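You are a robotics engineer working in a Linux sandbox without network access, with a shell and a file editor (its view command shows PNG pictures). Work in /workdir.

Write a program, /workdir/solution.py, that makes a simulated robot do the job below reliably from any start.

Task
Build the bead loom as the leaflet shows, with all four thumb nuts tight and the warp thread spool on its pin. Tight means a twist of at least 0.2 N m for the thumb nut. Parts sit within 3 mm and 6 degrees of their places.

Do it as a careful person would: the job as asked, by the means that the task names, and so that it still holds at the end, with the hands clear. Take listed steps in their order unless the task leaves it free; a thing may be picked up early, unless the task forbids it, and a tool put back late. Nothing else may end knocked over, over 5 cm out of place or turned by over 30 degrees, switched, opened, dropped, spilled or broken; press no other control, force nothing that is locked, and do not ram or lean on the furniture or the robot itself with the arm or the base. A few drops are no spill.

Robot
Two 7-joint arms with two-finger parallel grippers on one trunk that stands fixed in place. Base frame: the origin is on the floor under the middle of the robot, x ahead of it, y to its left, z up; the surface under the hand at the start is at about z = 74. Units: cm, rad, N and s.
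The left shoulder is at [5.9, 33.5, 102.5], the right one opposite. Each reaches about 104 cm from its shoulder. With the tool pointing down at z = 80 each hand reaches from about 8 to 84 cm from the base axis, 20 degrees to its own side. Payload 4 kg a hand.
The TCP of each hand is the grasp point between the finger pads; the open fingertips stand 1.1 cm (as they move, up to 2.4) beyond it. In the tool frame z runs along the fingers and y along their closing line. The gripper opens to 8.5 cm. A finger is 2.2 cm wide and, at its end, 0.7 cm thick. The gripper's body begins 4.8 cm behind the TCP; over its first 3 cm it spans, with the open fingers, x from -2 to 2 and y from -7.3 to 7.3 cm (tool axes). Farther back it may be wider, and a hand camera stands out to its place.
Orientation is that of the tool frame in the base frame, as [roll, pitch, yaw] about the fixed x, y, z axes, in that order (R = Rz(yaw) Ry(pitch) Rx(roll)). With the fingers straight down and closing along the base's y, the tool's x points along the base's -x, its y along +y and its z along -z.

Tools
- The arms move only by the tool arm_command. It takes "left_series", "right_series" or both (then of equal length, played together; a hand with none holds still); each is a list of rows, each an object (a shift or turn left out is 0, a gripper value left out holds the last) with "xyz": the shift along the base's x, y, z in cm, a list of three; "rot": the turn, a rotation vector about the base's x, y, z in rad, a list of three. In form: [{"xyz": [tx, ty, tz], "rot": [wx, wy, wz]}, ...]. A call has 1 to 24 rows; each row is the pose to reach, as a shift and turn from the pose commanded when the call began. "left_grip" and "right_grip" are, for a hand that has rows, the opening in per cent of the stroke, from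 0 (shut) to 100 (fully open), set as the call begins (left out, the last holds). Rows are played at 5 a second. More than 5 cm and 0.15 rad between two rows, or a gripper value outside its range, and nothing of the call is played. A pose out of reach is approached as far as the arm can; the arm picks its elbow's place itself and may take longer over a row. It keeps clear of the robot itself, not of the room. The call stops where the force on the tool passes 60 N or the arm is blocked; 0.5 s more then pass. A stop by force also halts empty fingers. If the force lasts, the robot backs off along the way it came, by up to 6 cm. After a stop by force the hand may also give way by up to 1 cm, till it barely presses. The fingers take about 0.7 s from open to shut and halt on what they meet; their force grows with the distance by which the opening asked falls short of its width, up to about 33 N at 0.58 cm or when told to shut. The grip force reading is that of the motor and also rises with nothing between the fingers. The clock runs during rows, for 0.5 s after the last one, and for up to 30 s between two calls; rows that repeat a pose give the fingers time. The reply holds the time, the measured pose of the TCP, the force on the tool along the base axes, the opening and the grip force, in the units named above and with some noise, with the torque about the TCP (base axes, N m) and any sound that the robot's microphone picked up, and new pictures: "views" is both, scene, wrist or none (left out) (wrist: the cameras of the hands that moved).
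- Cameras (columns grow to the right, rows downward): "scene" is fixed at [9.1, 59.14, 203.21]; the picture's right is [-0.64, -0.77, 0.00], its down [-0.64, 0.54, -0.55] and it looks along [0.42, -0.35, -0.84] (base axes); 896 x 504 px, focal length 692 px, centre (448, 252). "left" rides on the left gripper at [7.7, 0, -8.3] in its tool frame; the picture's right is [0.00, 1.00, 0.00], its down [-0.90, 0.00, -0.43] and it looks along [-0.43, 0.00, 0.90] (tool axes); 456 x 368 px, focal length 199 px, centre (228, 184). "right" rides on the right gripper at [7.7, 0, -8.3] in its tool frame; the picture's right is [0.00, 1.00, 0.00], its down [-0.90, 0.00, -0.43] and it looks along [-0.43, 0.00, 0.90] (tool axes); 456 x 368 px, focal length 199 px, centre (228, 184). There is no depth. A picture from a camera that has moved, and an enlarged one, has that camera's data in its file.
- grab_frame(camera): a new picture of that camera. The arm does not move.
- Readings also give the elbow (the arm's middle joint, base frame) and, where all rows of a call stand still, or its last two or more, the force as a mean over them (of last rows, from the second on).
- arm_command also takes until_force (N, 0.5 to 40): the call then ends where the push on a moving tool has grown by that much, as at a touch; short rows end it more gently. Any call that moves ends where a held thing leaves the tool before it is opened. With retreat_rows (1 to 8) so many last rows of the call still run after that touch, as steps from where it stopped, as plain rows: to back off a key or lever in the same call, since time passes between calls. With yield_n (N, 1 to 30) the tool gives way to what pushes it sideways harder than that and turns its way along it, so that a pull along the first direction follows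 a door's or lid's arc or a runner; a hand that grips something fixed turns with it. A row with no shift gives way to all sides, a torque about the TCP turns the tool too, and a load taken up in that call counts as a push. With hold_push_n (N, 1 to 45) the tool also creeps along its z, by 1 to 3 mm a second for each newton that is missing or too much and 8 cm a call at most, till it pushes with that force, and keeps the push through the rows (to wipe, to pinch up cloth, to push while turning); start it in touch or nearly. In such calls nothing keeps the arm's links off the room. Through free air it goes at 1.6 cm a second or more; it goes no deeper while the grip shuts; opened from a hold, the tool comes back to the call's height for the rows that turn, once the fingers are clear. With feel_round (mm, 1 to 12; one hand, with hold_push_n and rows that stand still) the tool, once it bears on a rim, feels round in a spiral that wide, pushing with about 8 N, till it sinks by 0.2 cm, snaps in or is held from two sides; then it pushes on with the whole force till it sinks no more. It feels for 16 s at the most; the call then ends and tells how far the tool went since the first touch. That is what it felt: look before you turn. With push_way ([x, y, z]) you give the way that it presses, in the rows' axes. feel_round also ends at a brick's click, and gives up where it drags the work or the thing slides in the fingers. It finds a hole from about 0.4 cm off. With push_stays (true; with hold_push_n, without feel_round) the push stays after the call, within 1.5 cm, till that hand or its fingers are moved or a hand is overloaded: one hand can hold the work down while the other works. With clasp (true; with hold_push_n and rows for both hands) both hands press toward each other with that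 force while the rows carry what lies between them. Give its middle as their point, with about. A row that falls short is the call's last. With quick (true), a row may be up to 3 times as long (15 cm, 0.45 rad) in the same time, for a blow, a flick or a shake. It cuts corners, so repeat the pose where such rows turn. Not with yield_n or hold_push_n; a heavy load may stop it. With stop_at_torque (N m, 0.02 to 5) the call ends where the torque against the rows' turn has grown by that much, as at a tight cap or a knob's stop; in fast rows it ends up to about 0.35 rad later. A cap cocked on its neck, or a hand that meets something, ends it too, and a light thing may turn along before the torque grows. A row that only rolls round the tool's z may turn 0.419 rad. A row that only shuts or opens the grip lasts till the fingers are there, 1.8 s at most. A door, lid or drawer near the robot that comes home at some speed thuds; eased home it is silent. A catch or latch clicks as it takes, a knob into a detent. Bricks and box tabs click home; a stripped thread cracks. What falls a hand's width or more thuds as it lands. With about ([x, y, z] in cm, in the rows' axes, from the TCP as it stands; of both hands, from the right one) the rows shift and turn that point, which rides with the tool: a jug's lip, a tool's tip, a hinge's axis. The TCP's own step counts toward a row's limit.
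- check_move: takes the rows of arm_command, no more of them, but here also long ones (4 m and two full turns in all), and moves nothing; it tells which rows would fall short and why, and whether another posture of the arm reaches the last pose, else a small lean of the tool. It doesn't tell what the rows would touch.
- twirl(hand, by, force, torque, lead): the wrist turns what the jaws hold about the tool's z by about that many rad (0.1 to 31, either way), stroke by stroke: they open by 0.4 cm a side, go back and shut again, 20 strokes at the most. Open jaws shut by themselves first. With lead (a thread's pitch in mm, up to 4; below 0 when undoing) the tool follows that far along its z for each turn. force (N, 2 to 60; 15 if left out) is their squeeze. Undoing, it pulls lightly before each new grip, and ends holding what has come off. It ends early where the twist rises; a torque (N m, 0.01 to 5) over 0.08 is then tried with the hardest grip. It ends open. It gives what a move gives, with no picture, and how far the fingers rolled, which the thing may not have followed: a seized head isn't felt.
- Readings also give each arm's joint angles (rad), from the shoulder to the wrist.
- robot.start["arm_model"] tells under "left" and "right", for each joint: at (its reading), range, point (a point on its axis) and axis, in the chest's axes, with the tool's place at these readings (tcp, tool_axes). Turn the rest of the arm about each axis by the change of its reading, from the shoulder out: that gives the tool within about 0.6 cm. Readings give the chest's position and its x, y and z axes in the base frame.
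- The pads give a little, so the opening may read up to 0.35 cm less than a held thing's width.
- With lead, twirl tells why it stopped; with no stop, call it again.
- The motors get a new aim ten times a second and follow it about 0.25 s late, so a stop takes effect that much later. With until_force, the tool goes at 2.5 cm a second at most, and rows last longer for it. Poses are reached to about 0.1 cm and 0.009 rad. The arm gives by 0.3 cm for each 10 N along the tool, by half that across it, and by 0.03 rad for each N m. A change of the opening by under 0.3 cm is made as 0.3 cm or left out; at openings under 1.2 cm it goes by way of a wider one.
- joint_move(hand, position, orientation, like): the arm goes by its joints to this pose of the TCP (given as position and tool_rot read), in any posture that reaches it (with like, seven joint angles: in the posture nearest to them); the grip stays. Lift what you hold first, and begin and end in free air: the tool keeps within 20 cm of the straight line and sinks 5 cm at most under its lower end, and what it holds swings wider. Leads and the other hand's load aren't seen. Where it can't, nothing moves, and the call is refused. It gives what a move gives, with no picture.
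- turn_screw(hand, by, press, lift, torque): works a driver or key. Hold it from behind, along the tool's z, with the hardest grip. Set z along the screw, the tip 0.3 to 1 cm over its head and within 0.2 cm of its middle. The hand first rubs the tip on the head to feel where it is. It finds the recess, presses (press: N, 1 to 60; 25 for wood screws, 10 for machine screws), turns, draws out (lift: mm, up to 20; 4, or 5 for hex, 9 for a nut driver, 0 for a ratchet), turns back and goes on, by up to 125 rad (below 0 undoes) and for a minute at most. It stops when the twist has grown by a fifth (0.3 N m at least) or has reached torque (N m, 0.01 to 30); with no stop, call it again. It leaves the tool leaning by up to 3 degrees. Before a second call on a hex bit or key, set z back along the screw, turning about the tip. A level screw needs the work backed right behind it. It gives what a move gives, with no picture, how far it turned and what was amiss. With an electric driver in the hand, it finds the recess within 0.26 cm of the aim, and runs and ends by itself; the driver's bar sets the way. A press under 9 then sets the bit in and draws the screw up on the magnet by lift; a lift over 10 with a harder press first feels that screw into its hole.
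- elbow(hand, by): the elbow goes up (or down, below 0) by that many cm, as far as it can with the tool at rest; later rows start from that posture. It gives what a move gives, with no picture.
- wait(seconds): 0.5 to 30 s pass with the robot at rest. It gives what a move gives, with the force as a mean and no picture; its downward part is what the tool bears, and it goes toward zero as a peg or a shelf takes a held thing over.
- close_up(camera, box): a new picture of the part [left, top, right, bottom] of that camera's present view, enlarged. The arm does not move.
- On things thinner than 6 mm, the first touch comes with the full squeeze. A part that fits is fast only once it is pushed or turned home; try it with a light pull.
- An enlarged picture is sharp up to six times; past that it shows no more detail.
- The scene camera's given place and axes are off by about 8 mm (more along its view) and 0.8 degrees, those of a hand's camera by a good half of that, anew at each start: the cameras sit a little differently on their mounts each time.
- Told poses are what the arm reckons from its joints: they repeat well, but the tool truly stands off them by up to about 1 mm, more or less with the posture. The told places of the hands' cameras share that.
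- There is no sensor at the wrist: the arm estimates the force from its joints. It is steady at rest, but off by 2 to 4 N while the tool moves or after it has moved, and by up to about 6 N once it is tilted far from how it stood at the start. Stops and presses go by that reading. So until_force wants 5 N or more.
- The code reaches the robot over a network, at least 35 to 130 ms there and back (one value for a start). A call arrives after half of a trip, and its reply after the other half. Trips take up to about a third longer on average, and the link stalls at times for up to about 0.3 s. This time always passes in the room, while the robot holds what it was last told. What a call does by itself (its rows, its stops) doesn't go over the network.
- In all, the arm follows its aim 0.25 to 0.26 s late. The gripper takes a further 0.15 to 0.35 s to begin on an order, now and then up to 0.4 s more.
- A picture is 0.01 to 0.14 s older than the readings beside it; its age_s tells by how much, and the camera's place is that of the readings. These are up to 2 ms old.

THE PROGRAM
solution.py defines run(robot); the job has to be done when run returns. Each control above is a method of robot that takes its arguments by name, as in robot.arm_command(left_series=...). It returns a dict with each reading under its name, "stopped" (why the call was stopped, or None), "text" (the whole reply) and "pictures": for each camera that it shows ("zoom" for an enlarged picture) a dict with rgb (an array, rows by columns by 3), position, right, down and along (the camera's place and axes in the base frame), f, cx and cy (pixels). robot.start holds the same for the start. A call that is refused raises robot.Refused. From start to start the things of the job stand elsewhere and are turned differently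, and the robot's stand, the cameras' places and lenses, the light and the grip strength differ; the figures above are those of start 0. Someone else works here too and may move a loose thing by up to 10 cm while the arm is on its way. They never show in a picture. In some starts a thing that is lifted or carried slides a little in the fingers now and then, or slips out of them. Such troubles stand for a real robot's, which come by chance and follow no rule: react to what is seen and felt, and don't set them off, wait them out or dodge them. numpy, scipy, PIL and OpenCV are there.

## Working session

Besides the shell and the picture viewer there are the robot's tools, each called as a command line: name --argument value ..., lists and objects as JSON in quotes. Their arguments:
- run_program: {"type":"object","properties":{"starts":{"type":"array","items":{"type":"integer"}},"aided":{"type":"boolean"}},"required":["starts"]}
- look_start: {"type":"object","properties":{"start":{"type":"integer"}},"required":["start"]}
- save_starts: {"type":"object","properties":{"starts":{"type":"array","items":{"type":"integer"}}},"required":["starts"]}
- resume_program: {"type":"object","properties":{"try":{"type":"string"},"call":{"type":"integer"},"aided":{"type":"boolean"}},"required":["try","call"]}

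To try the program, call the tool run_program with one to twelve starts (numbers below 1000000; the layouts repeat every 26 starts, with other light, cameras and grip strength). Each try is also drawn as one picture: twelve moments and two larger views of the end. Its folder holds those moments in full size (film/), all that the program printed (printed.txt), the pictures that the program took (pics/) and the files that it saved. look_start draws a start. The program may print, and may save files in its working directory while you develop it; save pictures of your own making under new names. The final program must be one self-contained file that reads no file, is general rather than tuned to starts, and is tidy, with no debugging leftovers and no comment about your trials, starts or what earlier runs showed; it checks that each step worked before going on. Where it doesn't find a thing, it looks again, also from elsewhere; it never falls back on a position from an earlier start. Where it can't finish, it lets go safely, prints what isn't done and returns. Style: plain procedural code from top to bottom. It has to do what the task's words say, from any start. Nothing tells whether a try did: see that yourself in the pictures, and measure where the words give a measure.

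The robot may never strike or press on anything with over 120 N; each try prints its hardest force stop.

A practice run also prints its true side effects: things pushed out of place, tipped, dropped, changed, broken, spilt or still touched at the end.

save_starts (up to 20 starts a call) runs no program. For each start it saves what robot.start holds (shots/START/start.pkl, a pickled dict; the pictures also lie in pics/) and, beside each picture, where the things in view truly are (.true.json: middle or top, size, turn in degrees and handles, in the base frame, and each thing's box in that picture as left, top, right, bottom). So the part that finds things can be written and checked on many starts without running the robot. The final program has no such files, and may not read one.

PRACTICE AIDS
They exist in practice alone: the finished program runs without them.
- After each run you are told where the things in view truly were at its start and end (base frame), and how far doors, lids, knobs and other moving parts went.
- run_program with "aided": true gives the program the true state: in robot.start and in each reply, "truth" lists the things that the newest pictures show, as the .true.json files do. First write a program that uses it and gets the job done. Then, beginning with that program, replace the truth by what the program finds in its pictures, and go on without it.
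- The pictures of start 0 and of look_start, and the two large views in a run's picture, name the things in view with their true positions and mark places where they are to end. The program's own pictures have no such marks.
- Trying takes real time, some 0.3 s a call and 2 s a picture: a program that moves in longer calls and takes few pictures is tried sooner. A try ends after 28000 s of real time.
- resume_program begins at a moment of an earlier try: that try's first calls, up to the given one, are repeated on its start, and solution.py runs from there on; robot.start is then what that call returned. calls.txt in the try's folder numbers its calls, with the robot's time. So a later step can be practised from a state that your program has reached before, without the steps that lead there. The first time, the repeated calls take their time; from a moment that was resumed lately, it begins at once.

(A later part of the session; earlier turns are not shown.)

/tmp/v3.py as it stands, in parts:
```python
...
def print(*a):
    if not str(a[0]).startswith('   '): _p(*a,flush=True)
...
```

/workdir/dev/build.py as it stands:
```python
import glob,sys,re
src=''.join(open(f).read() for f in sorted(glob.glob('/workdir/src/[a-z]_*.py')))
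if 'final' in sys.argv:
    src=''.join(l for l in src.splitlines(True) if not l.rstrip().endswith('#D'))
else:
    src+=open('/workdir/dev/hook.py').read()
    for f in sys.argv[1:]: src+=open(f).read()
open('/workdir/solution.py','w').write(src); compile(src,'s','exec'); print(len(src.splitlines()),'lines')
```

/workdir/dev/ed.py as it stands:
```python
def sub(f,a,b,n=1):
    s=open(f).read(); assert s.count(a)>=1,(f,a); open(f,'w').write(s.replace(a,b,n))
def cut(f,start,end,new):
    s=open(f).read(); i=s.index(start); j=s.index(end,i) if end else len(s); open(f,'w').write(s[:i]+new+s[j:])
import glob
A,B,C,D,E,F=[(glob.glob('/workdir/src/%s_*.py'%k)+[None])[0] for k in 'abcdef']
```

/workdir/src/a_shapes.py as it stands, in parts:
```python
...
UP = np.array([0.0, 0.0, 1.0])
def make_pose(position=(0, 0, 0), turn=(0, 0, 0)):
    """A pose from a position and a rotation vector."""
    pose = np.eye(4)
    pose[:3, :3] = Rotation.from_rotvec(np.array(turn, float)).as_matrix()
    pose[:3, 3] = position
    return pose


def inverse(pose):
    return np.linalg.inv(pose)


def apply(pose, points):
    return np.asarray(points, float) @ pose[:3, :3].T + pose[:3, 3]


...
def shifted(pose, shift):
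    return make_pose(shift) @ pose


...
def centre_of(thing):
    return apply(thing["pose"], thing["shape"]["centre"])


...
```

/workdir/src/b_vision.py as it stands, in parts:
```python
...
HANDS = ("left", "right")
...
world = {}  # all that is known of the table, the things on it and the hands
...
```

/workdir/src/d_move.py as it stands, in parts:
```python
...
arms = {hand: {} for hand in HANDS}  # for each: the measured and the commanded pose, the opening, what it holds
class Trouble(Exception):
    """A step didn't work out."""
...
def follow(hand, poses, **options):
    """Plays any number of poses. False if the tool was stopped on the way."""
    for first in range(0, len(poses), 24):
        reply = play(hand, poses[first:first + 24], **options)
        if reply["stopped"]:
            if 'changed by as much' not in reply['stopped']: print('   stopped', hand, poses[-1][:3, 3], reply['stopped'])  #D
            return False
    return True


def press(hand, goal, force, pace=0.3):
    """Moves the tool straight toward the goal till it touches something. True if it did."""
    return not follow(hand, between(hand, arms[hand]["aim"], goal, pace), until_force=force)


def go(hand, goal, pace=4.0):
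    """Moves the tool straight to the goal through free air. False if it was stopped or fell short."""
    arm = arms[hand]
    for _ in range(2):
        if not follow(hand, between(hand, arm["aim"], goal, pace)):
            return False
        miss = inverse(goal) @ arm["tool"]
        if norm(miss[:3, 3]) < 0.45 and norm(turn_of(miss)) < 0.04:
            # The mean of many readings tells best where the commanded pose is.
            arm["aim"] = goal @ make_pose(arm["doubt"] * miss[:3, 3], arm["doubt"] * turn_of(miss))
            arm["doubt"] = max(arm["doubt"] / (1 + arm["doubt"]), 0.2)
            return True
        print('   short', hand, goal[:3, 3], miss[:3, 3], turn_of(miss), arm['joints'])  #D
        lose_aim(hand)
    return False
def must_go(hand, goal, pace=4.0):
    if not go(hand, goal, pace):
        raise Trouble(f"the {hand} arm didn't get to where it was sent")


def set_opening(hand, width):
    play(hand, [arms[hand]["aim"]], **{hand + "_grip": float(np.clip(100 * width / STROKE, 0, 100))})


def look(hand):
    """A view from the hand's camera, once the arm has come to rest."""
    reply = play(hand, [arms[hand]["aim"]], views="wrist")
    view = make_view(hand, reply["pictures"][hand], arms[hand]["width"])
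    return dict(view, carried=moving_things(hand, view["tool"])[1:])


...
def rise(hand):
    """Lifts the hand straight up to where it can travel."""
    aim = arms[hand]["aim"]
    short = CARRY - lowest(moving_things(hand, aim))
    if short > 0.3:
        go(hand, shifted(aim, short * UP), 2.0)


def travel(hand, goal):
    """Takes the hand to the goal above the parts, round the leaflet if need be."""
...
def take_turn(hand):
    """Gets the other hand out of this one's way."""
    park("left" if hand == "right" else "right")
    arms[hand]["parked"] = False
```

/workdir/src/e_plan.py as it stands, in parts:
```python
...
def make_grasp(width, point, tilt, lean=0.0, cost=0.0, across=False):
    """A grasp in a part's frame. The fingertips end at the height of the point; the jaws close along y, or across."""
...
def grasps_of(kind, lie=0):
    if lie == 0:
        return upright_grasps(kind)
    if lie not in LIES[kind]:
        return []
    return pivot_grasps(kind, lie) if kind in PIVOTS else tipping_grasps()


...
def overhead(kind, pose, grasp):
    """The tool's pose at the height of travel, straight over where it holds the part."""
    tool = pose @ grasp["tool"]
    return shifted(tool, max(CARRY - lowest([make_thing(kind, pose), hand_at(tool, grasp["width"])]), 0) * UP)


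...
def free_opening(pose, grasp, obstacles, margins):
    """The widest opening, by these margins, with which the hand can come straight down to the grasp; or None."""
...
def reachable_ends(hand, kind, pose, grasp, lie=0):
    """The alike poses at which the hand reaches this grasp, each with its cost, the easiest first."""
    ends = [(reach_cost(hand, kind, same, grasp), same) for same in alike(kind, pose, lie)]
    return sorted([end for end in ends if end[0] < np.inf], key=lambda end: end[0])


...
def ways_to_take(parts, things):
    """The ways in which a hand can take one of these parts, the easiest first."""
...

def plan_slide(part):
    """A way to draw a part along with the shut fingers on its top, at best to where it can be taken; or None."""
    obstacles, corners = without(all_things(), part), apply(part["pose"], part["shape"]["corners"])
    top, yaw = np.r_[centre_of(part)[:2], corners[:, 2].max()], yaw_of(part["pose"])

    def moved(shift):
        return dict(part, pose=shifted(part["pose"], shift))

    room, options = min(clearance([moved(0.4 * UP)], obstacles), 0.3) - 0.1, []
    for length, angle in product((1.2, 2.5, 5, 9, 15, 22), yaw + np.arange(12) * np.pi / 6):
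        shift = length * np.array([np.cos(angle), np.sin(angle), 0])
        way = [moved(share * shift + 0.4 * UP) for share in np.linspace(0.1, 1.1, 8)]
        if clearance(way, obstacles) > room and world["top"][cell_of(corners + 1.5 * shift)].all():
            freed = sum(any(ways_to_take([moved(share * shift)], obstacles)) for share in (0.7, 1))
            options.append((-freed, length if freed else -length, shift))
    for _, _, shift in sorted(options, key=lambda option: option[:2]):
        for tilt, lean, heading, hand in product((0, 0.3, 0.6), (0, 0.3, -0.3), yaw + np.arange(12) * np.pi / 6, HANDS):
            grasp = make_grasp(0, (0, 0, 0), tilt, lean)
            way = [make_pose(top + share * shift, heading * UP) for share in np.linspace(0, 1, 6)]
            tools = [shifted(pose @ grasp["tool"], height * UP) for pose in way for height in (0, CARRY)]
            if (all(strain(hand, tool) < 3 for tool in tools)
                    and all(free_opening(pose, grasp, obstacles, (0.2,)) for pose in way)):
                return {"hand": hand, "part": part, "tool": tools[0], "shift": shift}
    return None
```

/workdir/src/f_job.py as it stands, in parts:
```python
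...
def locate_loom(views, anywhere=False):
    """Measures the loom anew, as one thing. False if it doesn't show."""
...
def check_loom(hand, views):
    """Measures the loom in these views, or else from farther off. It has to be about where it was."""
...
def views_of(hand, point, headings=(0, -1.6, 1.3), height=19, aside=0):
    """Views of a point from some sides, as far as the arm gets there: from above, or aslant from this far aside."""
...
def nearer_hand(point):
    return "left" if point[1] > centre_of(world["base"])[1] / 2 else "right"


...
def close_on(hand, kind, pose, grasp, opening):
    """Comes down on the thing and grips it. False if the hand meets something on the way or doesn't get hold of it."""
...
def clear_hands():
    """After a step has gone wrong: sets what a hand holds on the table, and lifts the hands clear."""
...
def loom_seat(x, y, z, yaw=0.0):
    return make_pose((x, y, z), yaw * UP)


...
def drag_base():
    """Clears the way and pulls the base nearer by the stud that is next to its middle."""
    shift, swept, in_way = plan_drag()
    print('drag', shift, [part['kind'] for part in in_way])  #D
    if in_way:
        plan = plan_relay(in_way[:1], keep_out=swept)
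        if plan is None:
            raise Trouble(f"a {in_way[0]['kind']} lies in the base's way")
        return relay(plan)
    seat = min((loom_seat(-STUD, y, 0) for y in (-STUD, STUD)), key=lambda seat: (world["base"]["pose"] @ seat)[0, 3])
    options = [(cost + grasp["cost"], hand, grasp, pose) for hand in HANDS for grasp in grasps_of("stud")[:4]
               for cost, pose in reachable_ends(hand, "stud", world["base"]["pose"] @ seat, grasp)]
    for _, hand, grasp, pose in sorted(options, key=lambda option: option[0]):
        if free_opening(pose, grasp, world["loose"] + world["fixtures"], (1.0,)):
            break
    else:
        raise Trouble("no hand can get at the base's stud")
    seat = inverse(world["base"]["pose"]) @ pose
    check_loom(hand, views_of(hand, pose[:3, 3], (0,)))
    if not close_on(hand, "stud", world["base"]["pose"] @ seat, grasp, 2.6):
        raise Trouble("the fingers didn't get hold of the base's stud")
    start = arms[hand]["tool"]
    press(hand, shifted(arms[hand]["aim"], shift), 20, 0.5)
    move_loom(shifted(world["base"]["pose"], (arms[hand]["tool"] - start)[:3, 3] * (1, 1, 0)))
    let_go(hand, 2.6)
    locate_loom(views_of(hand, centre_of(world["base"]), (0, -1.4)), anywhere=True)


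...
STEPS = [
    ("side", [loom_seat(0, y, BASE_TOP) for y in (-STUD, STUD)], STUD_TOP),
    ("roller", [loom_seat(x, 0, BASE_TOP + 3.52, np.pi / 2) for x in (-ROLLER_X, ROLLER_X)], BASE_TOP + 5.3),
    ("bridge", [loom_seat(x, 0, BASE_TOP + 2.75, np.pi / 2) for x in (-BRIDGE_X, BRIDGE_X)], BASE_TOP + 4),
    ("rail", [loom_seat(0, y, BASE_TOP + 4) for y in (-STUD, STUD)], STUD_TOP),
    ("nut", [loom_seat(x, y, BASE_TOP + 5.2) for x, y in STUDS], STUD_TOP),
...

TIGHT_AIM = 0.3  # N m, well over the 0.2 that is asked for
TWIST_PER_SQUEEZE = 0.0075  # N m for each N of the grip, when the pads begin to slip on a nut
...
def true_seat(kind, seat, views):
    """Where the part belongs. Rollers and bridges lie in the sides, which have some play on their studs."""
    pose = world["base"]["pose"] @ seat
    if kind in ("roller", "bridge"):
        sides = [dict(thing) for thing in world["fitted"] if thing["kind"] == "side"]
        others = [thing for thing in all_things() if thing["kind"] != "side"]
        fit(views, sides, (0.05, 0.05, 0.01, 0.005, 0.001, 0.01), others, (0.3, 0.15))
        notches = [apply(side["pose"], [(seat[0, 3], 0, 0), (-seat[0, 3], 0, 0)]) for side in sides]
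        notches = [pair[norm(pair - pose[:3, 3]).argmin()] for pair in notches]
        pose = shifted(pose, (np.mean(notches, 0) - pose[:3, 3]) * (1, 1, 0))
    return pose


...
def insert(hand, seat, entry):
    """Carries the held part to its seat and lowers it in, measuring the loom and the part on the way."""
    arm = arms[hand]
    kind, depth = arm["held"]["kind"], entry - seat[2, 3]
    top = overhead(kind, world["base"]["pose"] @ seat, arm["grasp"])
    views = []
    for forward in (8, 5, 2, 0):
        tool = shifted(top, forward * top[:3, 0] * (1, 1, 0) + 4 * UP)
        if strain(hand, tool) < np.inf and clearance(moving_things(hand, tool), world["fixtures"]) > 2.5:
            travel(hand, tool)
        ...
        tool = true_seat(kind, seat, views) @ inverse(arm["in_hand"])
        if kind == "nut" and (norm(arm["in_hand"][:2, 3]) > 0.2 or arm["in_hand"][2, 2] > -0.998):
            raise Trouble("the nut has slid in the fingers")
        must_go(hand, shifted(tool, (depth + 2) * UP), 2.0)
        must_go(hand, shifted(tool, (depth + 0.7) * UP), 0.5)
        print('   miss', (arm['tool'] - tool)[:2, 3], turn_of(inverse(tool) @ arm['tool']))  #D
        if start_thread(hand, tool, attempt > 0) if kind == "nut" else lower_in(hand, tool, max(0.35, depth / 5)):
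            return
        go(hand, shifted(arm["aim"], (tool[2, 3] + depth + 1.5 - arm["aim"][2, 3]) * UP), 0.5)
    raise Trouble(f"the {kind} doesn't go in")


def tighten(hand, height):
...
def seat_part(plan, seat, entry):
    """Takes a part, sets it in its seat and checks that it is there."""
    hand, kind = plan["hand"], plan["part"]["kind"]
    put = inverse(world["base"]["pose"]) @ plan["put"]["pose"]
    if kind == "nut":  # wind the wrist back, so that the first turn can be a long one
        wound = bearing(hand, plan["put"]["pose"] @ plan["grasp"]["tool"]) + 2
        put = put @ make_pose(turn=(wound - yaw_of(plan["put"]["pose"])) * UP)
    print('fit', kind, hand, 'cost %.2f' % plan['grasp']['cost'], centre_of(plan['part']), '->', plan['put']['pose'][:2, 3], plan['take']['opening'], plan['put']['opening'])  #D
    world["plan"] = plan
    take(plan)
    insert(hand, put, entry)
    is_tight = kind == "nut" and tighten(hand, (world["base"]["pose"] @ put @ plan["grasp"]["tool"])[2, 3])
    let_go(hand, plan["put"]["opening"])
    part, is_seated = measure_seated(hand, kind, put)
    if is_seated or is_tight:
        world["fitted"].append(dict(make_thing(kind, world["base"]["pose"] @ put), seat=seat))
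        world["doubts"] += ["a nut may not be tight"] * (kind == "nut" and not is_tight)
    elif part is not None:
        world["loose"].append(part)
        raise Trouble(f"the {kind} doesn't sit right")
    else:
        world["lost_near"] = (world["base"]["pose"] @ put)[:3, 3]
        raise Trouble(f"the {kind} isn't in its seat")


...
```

View /tmp/a.png

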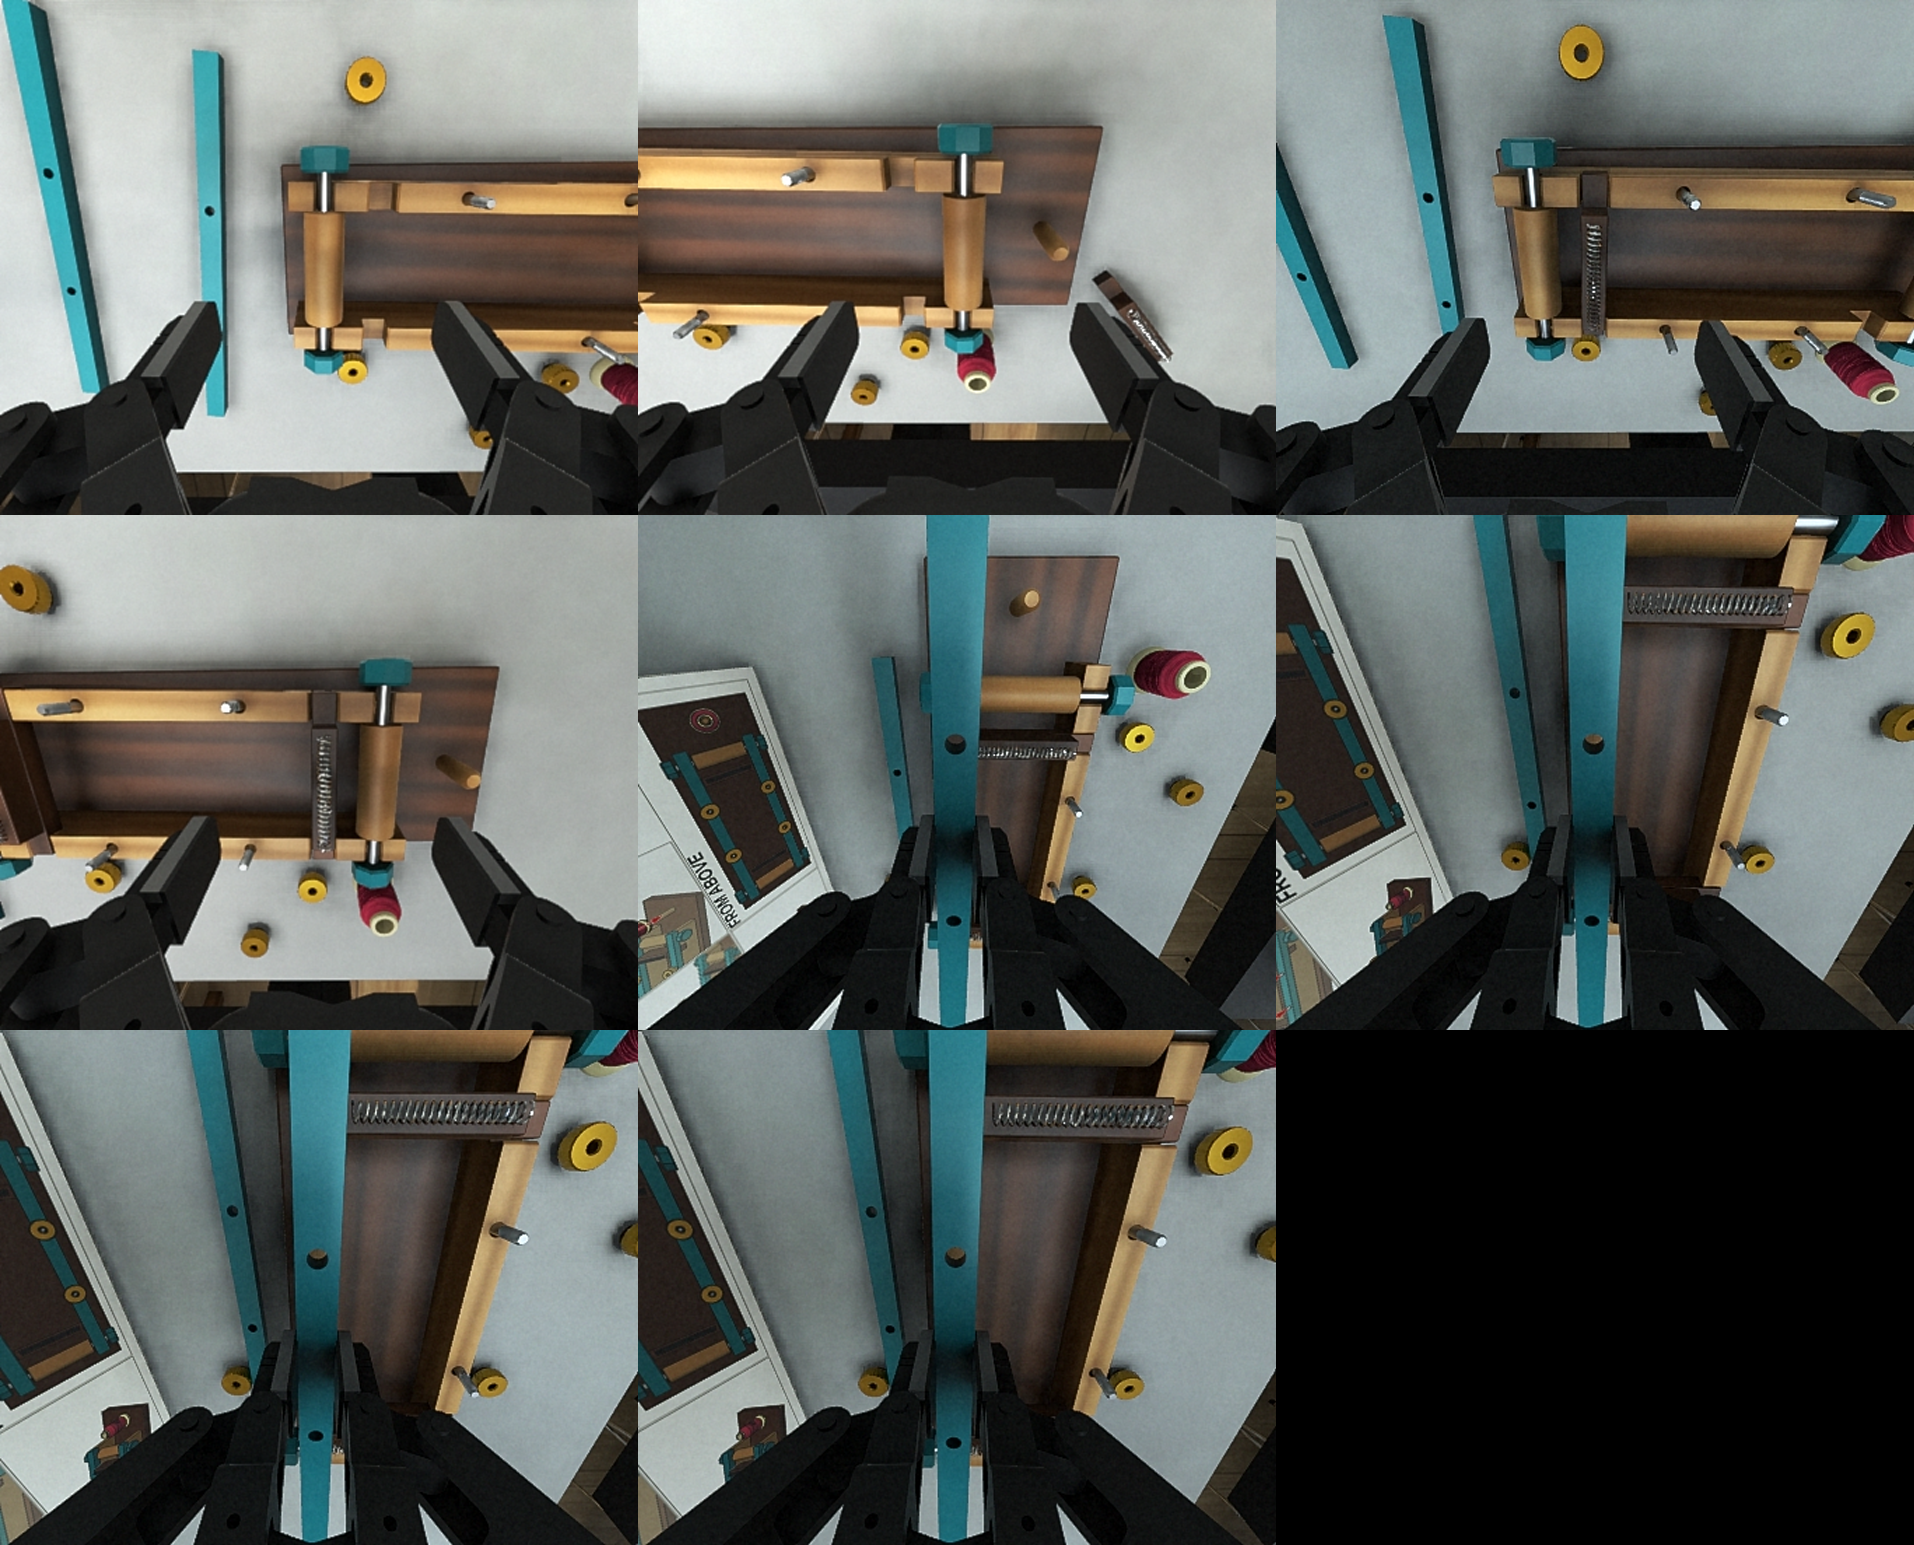

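```bash
cd /workdir; sed -n '/^\[501 1059\] relay/,/^\[589 1314\]/p' runs/024_start27/log.txt | grep -vE "loom|lies|found" | cut -c1-200;  sed -n '/^\[141 340\] fit/,/^\[151 361\]/p' runs/024_start37/log.txt | cut -c1-200; sed -n '/^\[233 504\] fit/,/^\[267 582\] fit/p' runs/024_start40/log.txt | cut -c1-200
```

```text
[501 1059] relay right rail [55.202 13.53  74.8  ] -> [ 68.608 -12.546] cost 17.4 False 1.5707963267948966 1.5707963267948966
[506 1071]    seen rail 0.97 [55.306 13.561 74.8  ] [ 0.104  0.031 -0.   ]
[510 1080]    grip right rail 0.0 [ 0.153 -0.204 -0.232] [ 0.002  0.001 -0.003] [0.871, 0.99, -0.159, 1.319, 0.867, 0.747, -0.056]
[511 1082] Trying again: the fingers didn't get hold of the rail.
[532 1130]    rests rail [56.024 13.569 74.8  ] 0.97 1.5707963267948966 1.51
[532 1130] slide left rail [56.024 13.569 74.8  ] [-0.539  1.072  0.   ]
[538 1175]    short left [55.2   14.27  86.857] [-0.366 -0.33   0.52 ] [ 0.008 -0.005 -0.002] [0.269, 0.562, -0.22, 1.822, 0.463, 0.532, -0.752]
[557 1215]    rests rail [55.922 14.552 74.8  ] 0.97 1.5707963267948966 1.51
[557 1215] slide left rail [55.922 14.552 74.8  ] [-0.536  1.074  0.   ]
[563 1257]    short left [55.2   15.31  86.857] [-0.424 -0.357  0.52 ] [ 0.012 -0.01  -0.004] [0.223, 0.559, -0.253, 1.836, 0.499, 0.531, -0.764]
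[582 1296]    rests rail [55.789 15.676 74.8  ] 0.94 1.5707963267948966 1.52
[582 1296] relay left rail [55.789 15.676 74.8  ] -> [60.752 36.453] cost 18.4 False 1.5707963267948966 1.5707963267948966
[586 1306]    seen rail 0.97 [55.766 15.56  74.8  ] [-0.023 -0.116  0.   ]
[589 1314]    met something [-0.017  0.022  0.583] [-1.1 -0.2 -1.9]
[141 340] fit side left cost 2.25 [67.473 -0.374 76.   ] -> [54.568 -0.219] 2.7 2.6
[145 348]    seen side 0.87 [67.499 -0.415 76.   ] [ 0.027 -0.041  0.   ]
[149 357]    grip left side 1.59 [0.001 0.006 0.003] [ 0.004 -0.002  0.   ] [0.176, 1.279, -0.944, 0.778, 0.812, 1.265, 0.738]
[151 361] Trying again: the side has slipped out of the fingers.
[233 504] fit roller left cost 0.90 [79.045 18.988 75.269] -> [62.822 27.05 ] 4.2 3.4
[237 515]    seen roller 0.97 [78.977 18.998 75.269] [-0.068  0.01  -0.   ]
[241 524]    grip left roller 2.37 [-0.011 -0.022  0.026] [-0.001  0.002 -0.   ] [-0.052, 1.304, -0.508, 0.59, 0.227, 1.171, 1.108]
[243 528] Trying again: the roller has slipped out of the fingers.
[252 546]    loom 0.90 0.90 0.90 [0.147 0.127] 0.0006 [0.011 0.006]
[252 546]    found roller [76.028 17.664 75.269] 0.97 0
[252 546]    rests roller [76.028 17.664 75.269] 0.97 0 1.95
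[252 546] fit roller left cost 0.90 [76.028 17.664 75.269] -> [62.678 27.188] 4.2 3.4
[255 555]    seen roller 0.96 [76.061 17.674 75.269] [ 0.033  0.01  -0.   ]
[258 563]    met something [0.088 0.062 1.521] [1.2 0.4 0. ]
[258 563] Trying again: the fingers didn't get hold of the roller.
[267 582]    loom 0.89 0.89 0.89 [ 0.001 -0.011] 0.0015 [0.011 0.006]
[267 582]    found roller [77.365 24.361 75.269] 0.97 0
[267 582]    rests roller [77.365 24.361 75.269] 0.97 0 1.97
[267 582] fit roller left cost 1.35 [77.365 24.361 75.269] -> [62.67  27.188] 4.2 3.4
```

```bash
cd /workdir; cat > /tmp/e1.py <<'E'
exec(open('dev/ed.py').read())
sub(E,'''            freed = sum(any(ways_to_take([moved(share * shift)], obstacles)) for share in (0.7, 1))
            options.append((-freed, length if freed else -length, shift))
''','''            freed = sum(any(ways_to_take([moved(share * shift)], obstacles)) for share in (0.4, 0.7, 1))
            options.append((-freed, abs(length - 4) if freed else -length, shift))
''')
sub(E,'def plan_slide(part):','''def plan_touch(kind, place, grasps, margin):
    """The easiest way to this place in the loom's frame: a hand, a grasp, and the place as it is turned for them."""
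    base = world["base"]["pose"]
    options = [(cost + grasp["cost"], hand, grasp, pose) for hand, grasp in product(HANDS, grasps)
               for cost, pose in reachable_ends(hand, kind, base @ place, grasp)]
    for _, hand, grasp, pose in sorted(options, key=lambda option: option[0]):
        if free_opening(pose, grasp, world["loose"] + world["fixtures"], (margin,)):
            return hand, grasp, inverse(base) @ pose
    raise Trouble(f"no hand can get at the {kind}")


def plan_slide(part):''')
cut(F,'''    options = [(cost + grasp["cost"], hand, grasp, pose) for hand in HANDS for grasp in grasps_of("stud")''','''    if not close_on(hand, "stud"''','''    hand, grasp, seat = plan_touch("stud", seat, grasps_of("stud")[:4], 1.0)
    check_loom(hand, views_of(hand, (world["base"]["pose"] @ seat)[:3, 3], (0,)))
''')
sub(F,'''        pose = shifted(pose, (np.mean(notches, 0) - pose[:3, 3]) * (1, 1, 0))
''','''        along, across, _ = apply(inverse(pose), np.mean(notches, 0))
        pose = pose @ make_pose((along if kind == "roller" else 0, across, 0))  # a bridge has to fit between the rails
''')
sub(F,'''    """Carries the held part to its seat and lowers it in, measuring the loom and the part on the way."""''','''    """Carries the held part to its seat, measuring both on the way, and lowers it. False if it doesn't go in."""''')
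sub(F,'''            return
        go(hand, shifted(arm["aim"], (tool[2, 3] + depth + 1.5 - arm["aim"][2, 3]) * UP), 0.5)
    raise Trouble(f"the {kind} doesn't go in")
''','''            return True
        go(hand, shifted(arm["aim"], (tool[2, 3] + depth + 1.5 - arm["aim"][2, 3]) * UP), 0.5)
    return False


def make_room(side):
    """Nudges the rollers and bridges with the shut fingers, till their thick middles clear the rail on this side."""
    grasps = [make_grasp(0, (0, 0, 0), tilt) for tilt in (0, 0.15, 0.3, 0.45)]
    for part in [part for part in world["fitted"] if part["kind"] in NUDGES]:
        (height, run_up), (x, _, z) = NUDGES[part["kind"]], part["seat"][:3, 3]
        hand, grasp, place = plan_touch("rail", loom_seat(x, side * NUDGE_Y, z + height), grasps, 0.2)
        take_turn(hand)
        set_opening(hand, 0)
        travel(hand, overhead("rail", world["base"]["pose"] @ place, grasp))
        locate_loom([look(hand)])
        start, end = (world["base"]["pose"] @ shifted(place, (0, side * y, 0)) @ grasp["tool"] for y in (run_up, 0))
        must_go(hand, shifted(start, 3 * UP), 2.0)
        if not press(hand, start, 6):
            press(hand, end, 6, 0.15)
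        print('   nudged', hand, part['kind'], (arms[hand]['tool'] - end)[:3, 3], arms[hand]['force'])  #D
        rise(hand)
''')
sub(F,'''    insert(hand, put, entry)
''','''    if not insert(hand, put, entry):
        if kind == "rail":
            clear_hands()
            make_room(np.sign(seat[1, 3]))
        raise Trouble(f"the {kind} doesn't go in")
''')
sub(F,'''TIGHT_AIM = 0.3''','''# For nudging a part that lies across the sides: the fingertips' height in its frame, and their run-up.
NUDGES = {"roller": (0.7, 0.45), "bridge": (2.3, 1.2)}
NUDGE_Y = 4.25  # where the shut fingers just touch a part that lies amid the loom

TIGHT_AIM = 0.3''')
E
python3 /tmp/e1.py
cat > dev/drops3.py <<'E'

_insert = insert; _rng = np.random.default_rng(int(_tm.time() * 1000) % 100000); _just = {}
STEPS[4:] = []
def insert(hand, seat, entry):
    global true_seat
    arm = arms[hand]; kind = arm['held']['kind']; key = (kind, len(world['fitted']))
    if kind in ('bridge', 'roller') and key not in _just:
        _just[key] = 1; d = (_rng.choice([-1, 1]) if kind == 'roller' else (-1) ** len(world['fitted'])) * (_rng.uniform(0.35, 0.8) if kind == 'bridge' else _rng.uniform(0.25, 0.35)); print('OFFSET', kind, d)
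        t = true_seat; true_seat = lambda *a: shifted(t(*a), d * world['base']['pose'][:3, 1])
        try: return _insert(hand, seat, entry)
        finally: true_seat = t
    return _insert(hand, seat, entry)
_ms = measure_seated
def measure_seated(hand, kind, seat):
    p, ok = _ms(hand, kind, seat); return p, ok or kind in ('bridge', 'roller')
def OFFS():
    T = _S['last'].get('truth') or []; B = [t for t in T if t['name'] == 'loom base']
    P = world['base']['pose']
    return [(t['name'][-6:], apply(inverse(P), t['centre']).round(2).tolist()) for t in T if t['name'] in ('spring bridge', 'warp roller', 'loom side') and t['centre'][2] > 77]
_mr = make_room
def make_room(side):
    h = nearer_hand(centre_of(world['base'])); views_of(h, centre_of(world['base']), (0,), 24); print('ROOM before', side, OFFS())
    _mr(side)
    views_of(h, centre_of(world['base']), (0,), 24); print('ROOM after', side, OFFS())
E
awk 'length>120 && !/#D$/{print FILENAME":"FNR": "$0}' src/*.py; python3 dev/build.py dev/drops3.py
```

```text
2034 lines
```

run_program --starts '[37,40,27,35]' --aided true

```text
start 37: the program ran to its end; ended at 940 s after 438 calls; force stops 0; side effects: none; picture: runs/025_start37/film.png
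truly, at the start (base frame, cm): loom base middle [59.1, -2.8, 77.9], turned -88.0 degrees; loom side middle [55.8, 31.7, 76.0], turned 0.0 degrees; loom top rail middle [57.4, 18.4, 74.6], turned -1.0 degrees; warp roller middle [54.1, -28.6, 75.3], turned 97.0 degrees; spring bridge middle [52.4, -38.1, 75.7], turned -59.0 degrees; loom side middle [58.4, 44.3, 76.0], turned 147.0 degrees; loom top rail middle [63.8, 26.7, 74.6], turned -179.0 degrees; warp roller middle [69.6, -30.0, 75.3], turned 53.0 degrees; spring bridge middle [70.5, -43.9, 75.7], turned -136.0 degrees; warp thread spool middle [53.7, -45.6, 76.6], turned -26.0 degrees; thumb nut middle [45.3, 12.0, 74.8], turned 24.0 degrees; thumb nut middle [73.3, -21.1, 74.8], turned -163.0 degrees; thumb nut middle [74.3, -11.6, 74.8], turned -42.0 degrees; thumb nut middle [47.5, -14.2, 74.8], turned 147.0 degrees
truly, at the end (base frame, cm): loom base middle [59.3, -2.5, 77.9], turned -88.0 degrees; loom side middle [63.7, 0.4, 77.8], turned -88.0 degrees; loom top rail middle [54.8, 0.0, 80.4], turned -88.0 degrees; warp roller middle [59.6, -12.3, 79.3], turned 92.0 degrees; spring bridge middle [59.5, -9.0, 80.3], turned -88.0 degrees; loom side middle [54.7, 0.0, 77.8], turned 91.0 degrees; loom top rail middle [63.7, 0.4, 80.4], turned 91.0 degrees; warp roller middle [58.8, 12.7, 79.3], turned 92.0 degrees; spring bridge middle [59.1, 9.4, 80.3], turned -88.0 degrees; warp thread spool middle [53.7, -45.6, 76.6], turned -26.0 degrees; thumb nut middle [45.3, 12.0, 74.8], turned 24.0 degrees; thumb nut middle [73.3, -21.1, 74.8], turned -163.0 degrees; thumb nut middle [74.3, -11.6, 74.8], turned -42.0 degrees; thumb nut middle [47.5, -14.2, 74.8], turned 147.0 degrees
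The loom is built.

start 40: the program ran to its end; ended at 860 s after 420 calls; force stops 0; side effects: none; picture: runs/025_start40/film.png
truly, at the start (base frame, cm): loom base middle [63.8, 11.8, 77.9], turned -86.0 degrees; loom side middle [58.1, 47.2, 76.0], turned 180.0 degrees; loom top rail middle [60.2, 33.5, 74.6], turned 0.0 degrees; warp roller middle [78.2, 18.9, 75.3], turned -155.0 degrees; spring bridge middle [48.0, -11.0, 75.7], turned -11.0 degrees; loom side middle [63.3, 59.2, 76.0], turned 154.0 degrees; loom top rail middle [73.6, 41.5, 74.6], turned -5.0 degrees; warp roller middle [71.6, -29.7, 75.3], turned -13.0 degrees; spring bridge middle [48.0, 3.4, 75.7], turned 49.0 degrees; warp thread spool middle [58.6, -21.4, 76.6], turned 111.0 degrees; thumb nut middle [45.7, 17.3, 74.8], turned -83.0 degrees; thumb nut middle [48.2, 21.9, 74.8], turned 97.0 degrees; thumb nut middle [49.1, 27.9, 74.8], turned 166.0 degrees; thumb nut middle [59.9, -12.1, 74.8], turned -154.0 degrees
truly, at the end (base frame, cm): loom base middle [63.7, 12.2, 77.9], turned -86.0 degrees; loom side middle [68.0, 15.3, 77.8], turned 95.0 degrees; loom top rail middle [59.1, 14.6, 80.4], turned -86.0 degrees; warp roller middle [62.5, 27.4, 79.3], turned -86.0 degrees; spring bridge middle [63.0, 24.1, 80.3], turned 94.0 degrees; loom side middle [59.0, 14.6, 77.8], turned 95.0 degrees; loom top rail middle [68.1, 15.2, 80.4], turned -86.0 degrees; warp roller middle [64.5, 2.4, 79.3], turned -86.0 degrees; spring bridge middle [64.4, 5.8, 80.3], turned 94.0 degrees; warp thread spool middle [58.6, -21.4, 76.6], turned 111.0 degrees; thumb nut middle [45.7, 17.3, 74.8], turned -83.0 degrees; thumb nut middle [48.2, 21.9, 74.8], turned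 97.0 degrees; thumb nut middle [49.1, 27.9, 74.8], turned 166.0 degrees; thumb nut middle [59.9, -12.1, 74.8], turned -154.0 degrees
The loom is built.

start 27: the program ran to its end; ended at 871 s after 418 calls; force stops 0; side effects: none; picture: runs/025_start27/film.png
truly, at the start (base frame, cm): loom base middle [62.8, 9.9, 77.9], turned -93.0 degrees; loom side middle [60.9, 44.8, 76.0], turned -2.0 degrees; loom top rail middle [68.3, 33.7, 74.6], turned 2.0 degrees; warp roller middle [76.0, -16.6, 75.3], turned 126.0 degrees; spring bridge middle [74.7, -37.5, 75.7], turned -67.0 degrees; loom side middle [65.0, 57.9, 76.0], turned 171.0 degrees; loom top rail middle [65.6, 38.5, 74.6], turned 1.0 degrees; warp roller middle [77.3, -1.7, 75.3], turned 156.0 degrees; spring bridge middle [60.7, -18.4, 75.7], turned -59.0 degrees; warp thread spool middle [49.4, -16.7, 76.6], turned -20.0 degrees; thumb nut middle [48.5, 24.8, 74.8], turned -58.0 degrees; thumb nut middle [76.4, 16.4, 74.8], turned -85.0 degrees; thumb nut middle [81.8, 12.0, 74.8], turned 160.0 degrees; thumb nut middle [49.3, 13.1, 74.8], turned -26.0 degrees
truly, at the end (base frame, cm): loom base middle [62.8, 9.9, 77.9], turned -93.0 degrees; loom side middle [67.4, 12.4, 77.8], turned -94.0 degrees; loom top rail middle [67.5, 12.3, 80.4], turned -93.0 degrees; warp roller middle [63.7, 25.1, 79.3], turned 87.0 degrees; spring bridge middle [63.7, 21.9, 80.3], turned -94.0 degrees; loom side middle [58.5, 13.0, 77.8], turned 86.0 degrees; loom top rail middle [58.5, 12.9, 80.4], turned -93.0 degrees; warp roller middle [62.2, 0.2, 79.3], turned 87.0 degrees; spring bridge middle [62.6, 3.5, 80.3], turned -94.0 degrees; warp thread spool middle [49.4, -16.7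, 76.6], turned -20.0 degrees; thumb nut middle [48.5, 24.8, 74.8], turned -58.0 degrees; thumb nut middle [76.4, 16.4, 74.8], turned -85.0 degrees; thumb nut middle [81.8, 12.0, 74.8], turned 160.0 degrees; thumb nut middle [49.3, 13.1, 74.8], turned -26.0 degrees
The loom is built.

start 35: the program ran to its end; ended at 883 s after 413 calls; force stops 0; side effects: none; picture: runs/025_start35/film.png
truly, at the start (base frame, cm): loom base middle [53.8, 3.1, 77.9], turned -90.0 degrees; loom side middle [50.7, 45.1, 76.0], turned 2.0 degrees; loom top rail middle [52.8, 27.2, 74.6], turned -6.0 degrees; warp roller middle [70.8, -35.6, 75.3], turned 80.0 degrees; spring bridge middle [44.2, -39.1, 75.7], turned -84.0 degrees; loom side middle [47.1, 56.7, 76.0], turned -166.0 degrees; loom top rail middle [55.6, 38.2, 74.6], turned -5.0 degrees; warp roller middle [65.1, -19.3, 75.3], turned 167.0 degrees; spring bridge middle [45.2, -21.4, 75.7], turned 131.0 degrees; warp thread spool middle [42.2, -7.7, 76.6], turned 102.0 degrees; thumb nut middle [43.5, 16.1, 74.8], turned 170.0 degrees; thumb nut middle [36.0, 3.4, 74.8], turned -55.0 degrees; thumb nut middle [65.3, 15.7, 74.8], turned -26.0 degrees; thumb nut middle [42.3, -2.2, 74.8], turned 104.0 degrees; loom leaflet middle [83.0, 13.6, 87.3], turned -86.0 degrees
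truly, at the end (base frame, cm): loom base middle [53.7, 3.3, 77.9], turned -90.0 degrees; loom side middle [58.3, 6.1, 77.8], turned -90.0 degrees; loom top rail middle [58.3, 6.1, 80.4], turned -90.0 degrees; warp roller middle [53.9, -6.5, 79.3], turned 90.0 degrees; spring bridge middle [53.9, -3.1, 80.3], turned -90.0 degrees; loom side middle [49.2, 6.1, 77.8], turned 90.0 degrees; loom top rail middle [49.3, 6.0, 80.4], turned 90.0 degrees; warp roller middle [53.6, 18.6, 79.3], turned 90.0 degrees; spring bridge middle [53.8, 15.3, 80.3], turned 89.0 degrees; warp thread spool middle [42.2, -7.7, 76.6], turned 102.0 degrees; thumb nut middle [43.5, 16.1, 74.8], turned 170.0 degrees; thumb nut middle [36.0, 3.4, 74.8], turned -55.0 degrees; thumb nut middle [65.3, 15.7, 74.8], turned -26.0 degrees; thumb nut middle [42.3, -2.2, 74.8], turned 104.0 degrees
The loom is built.
```

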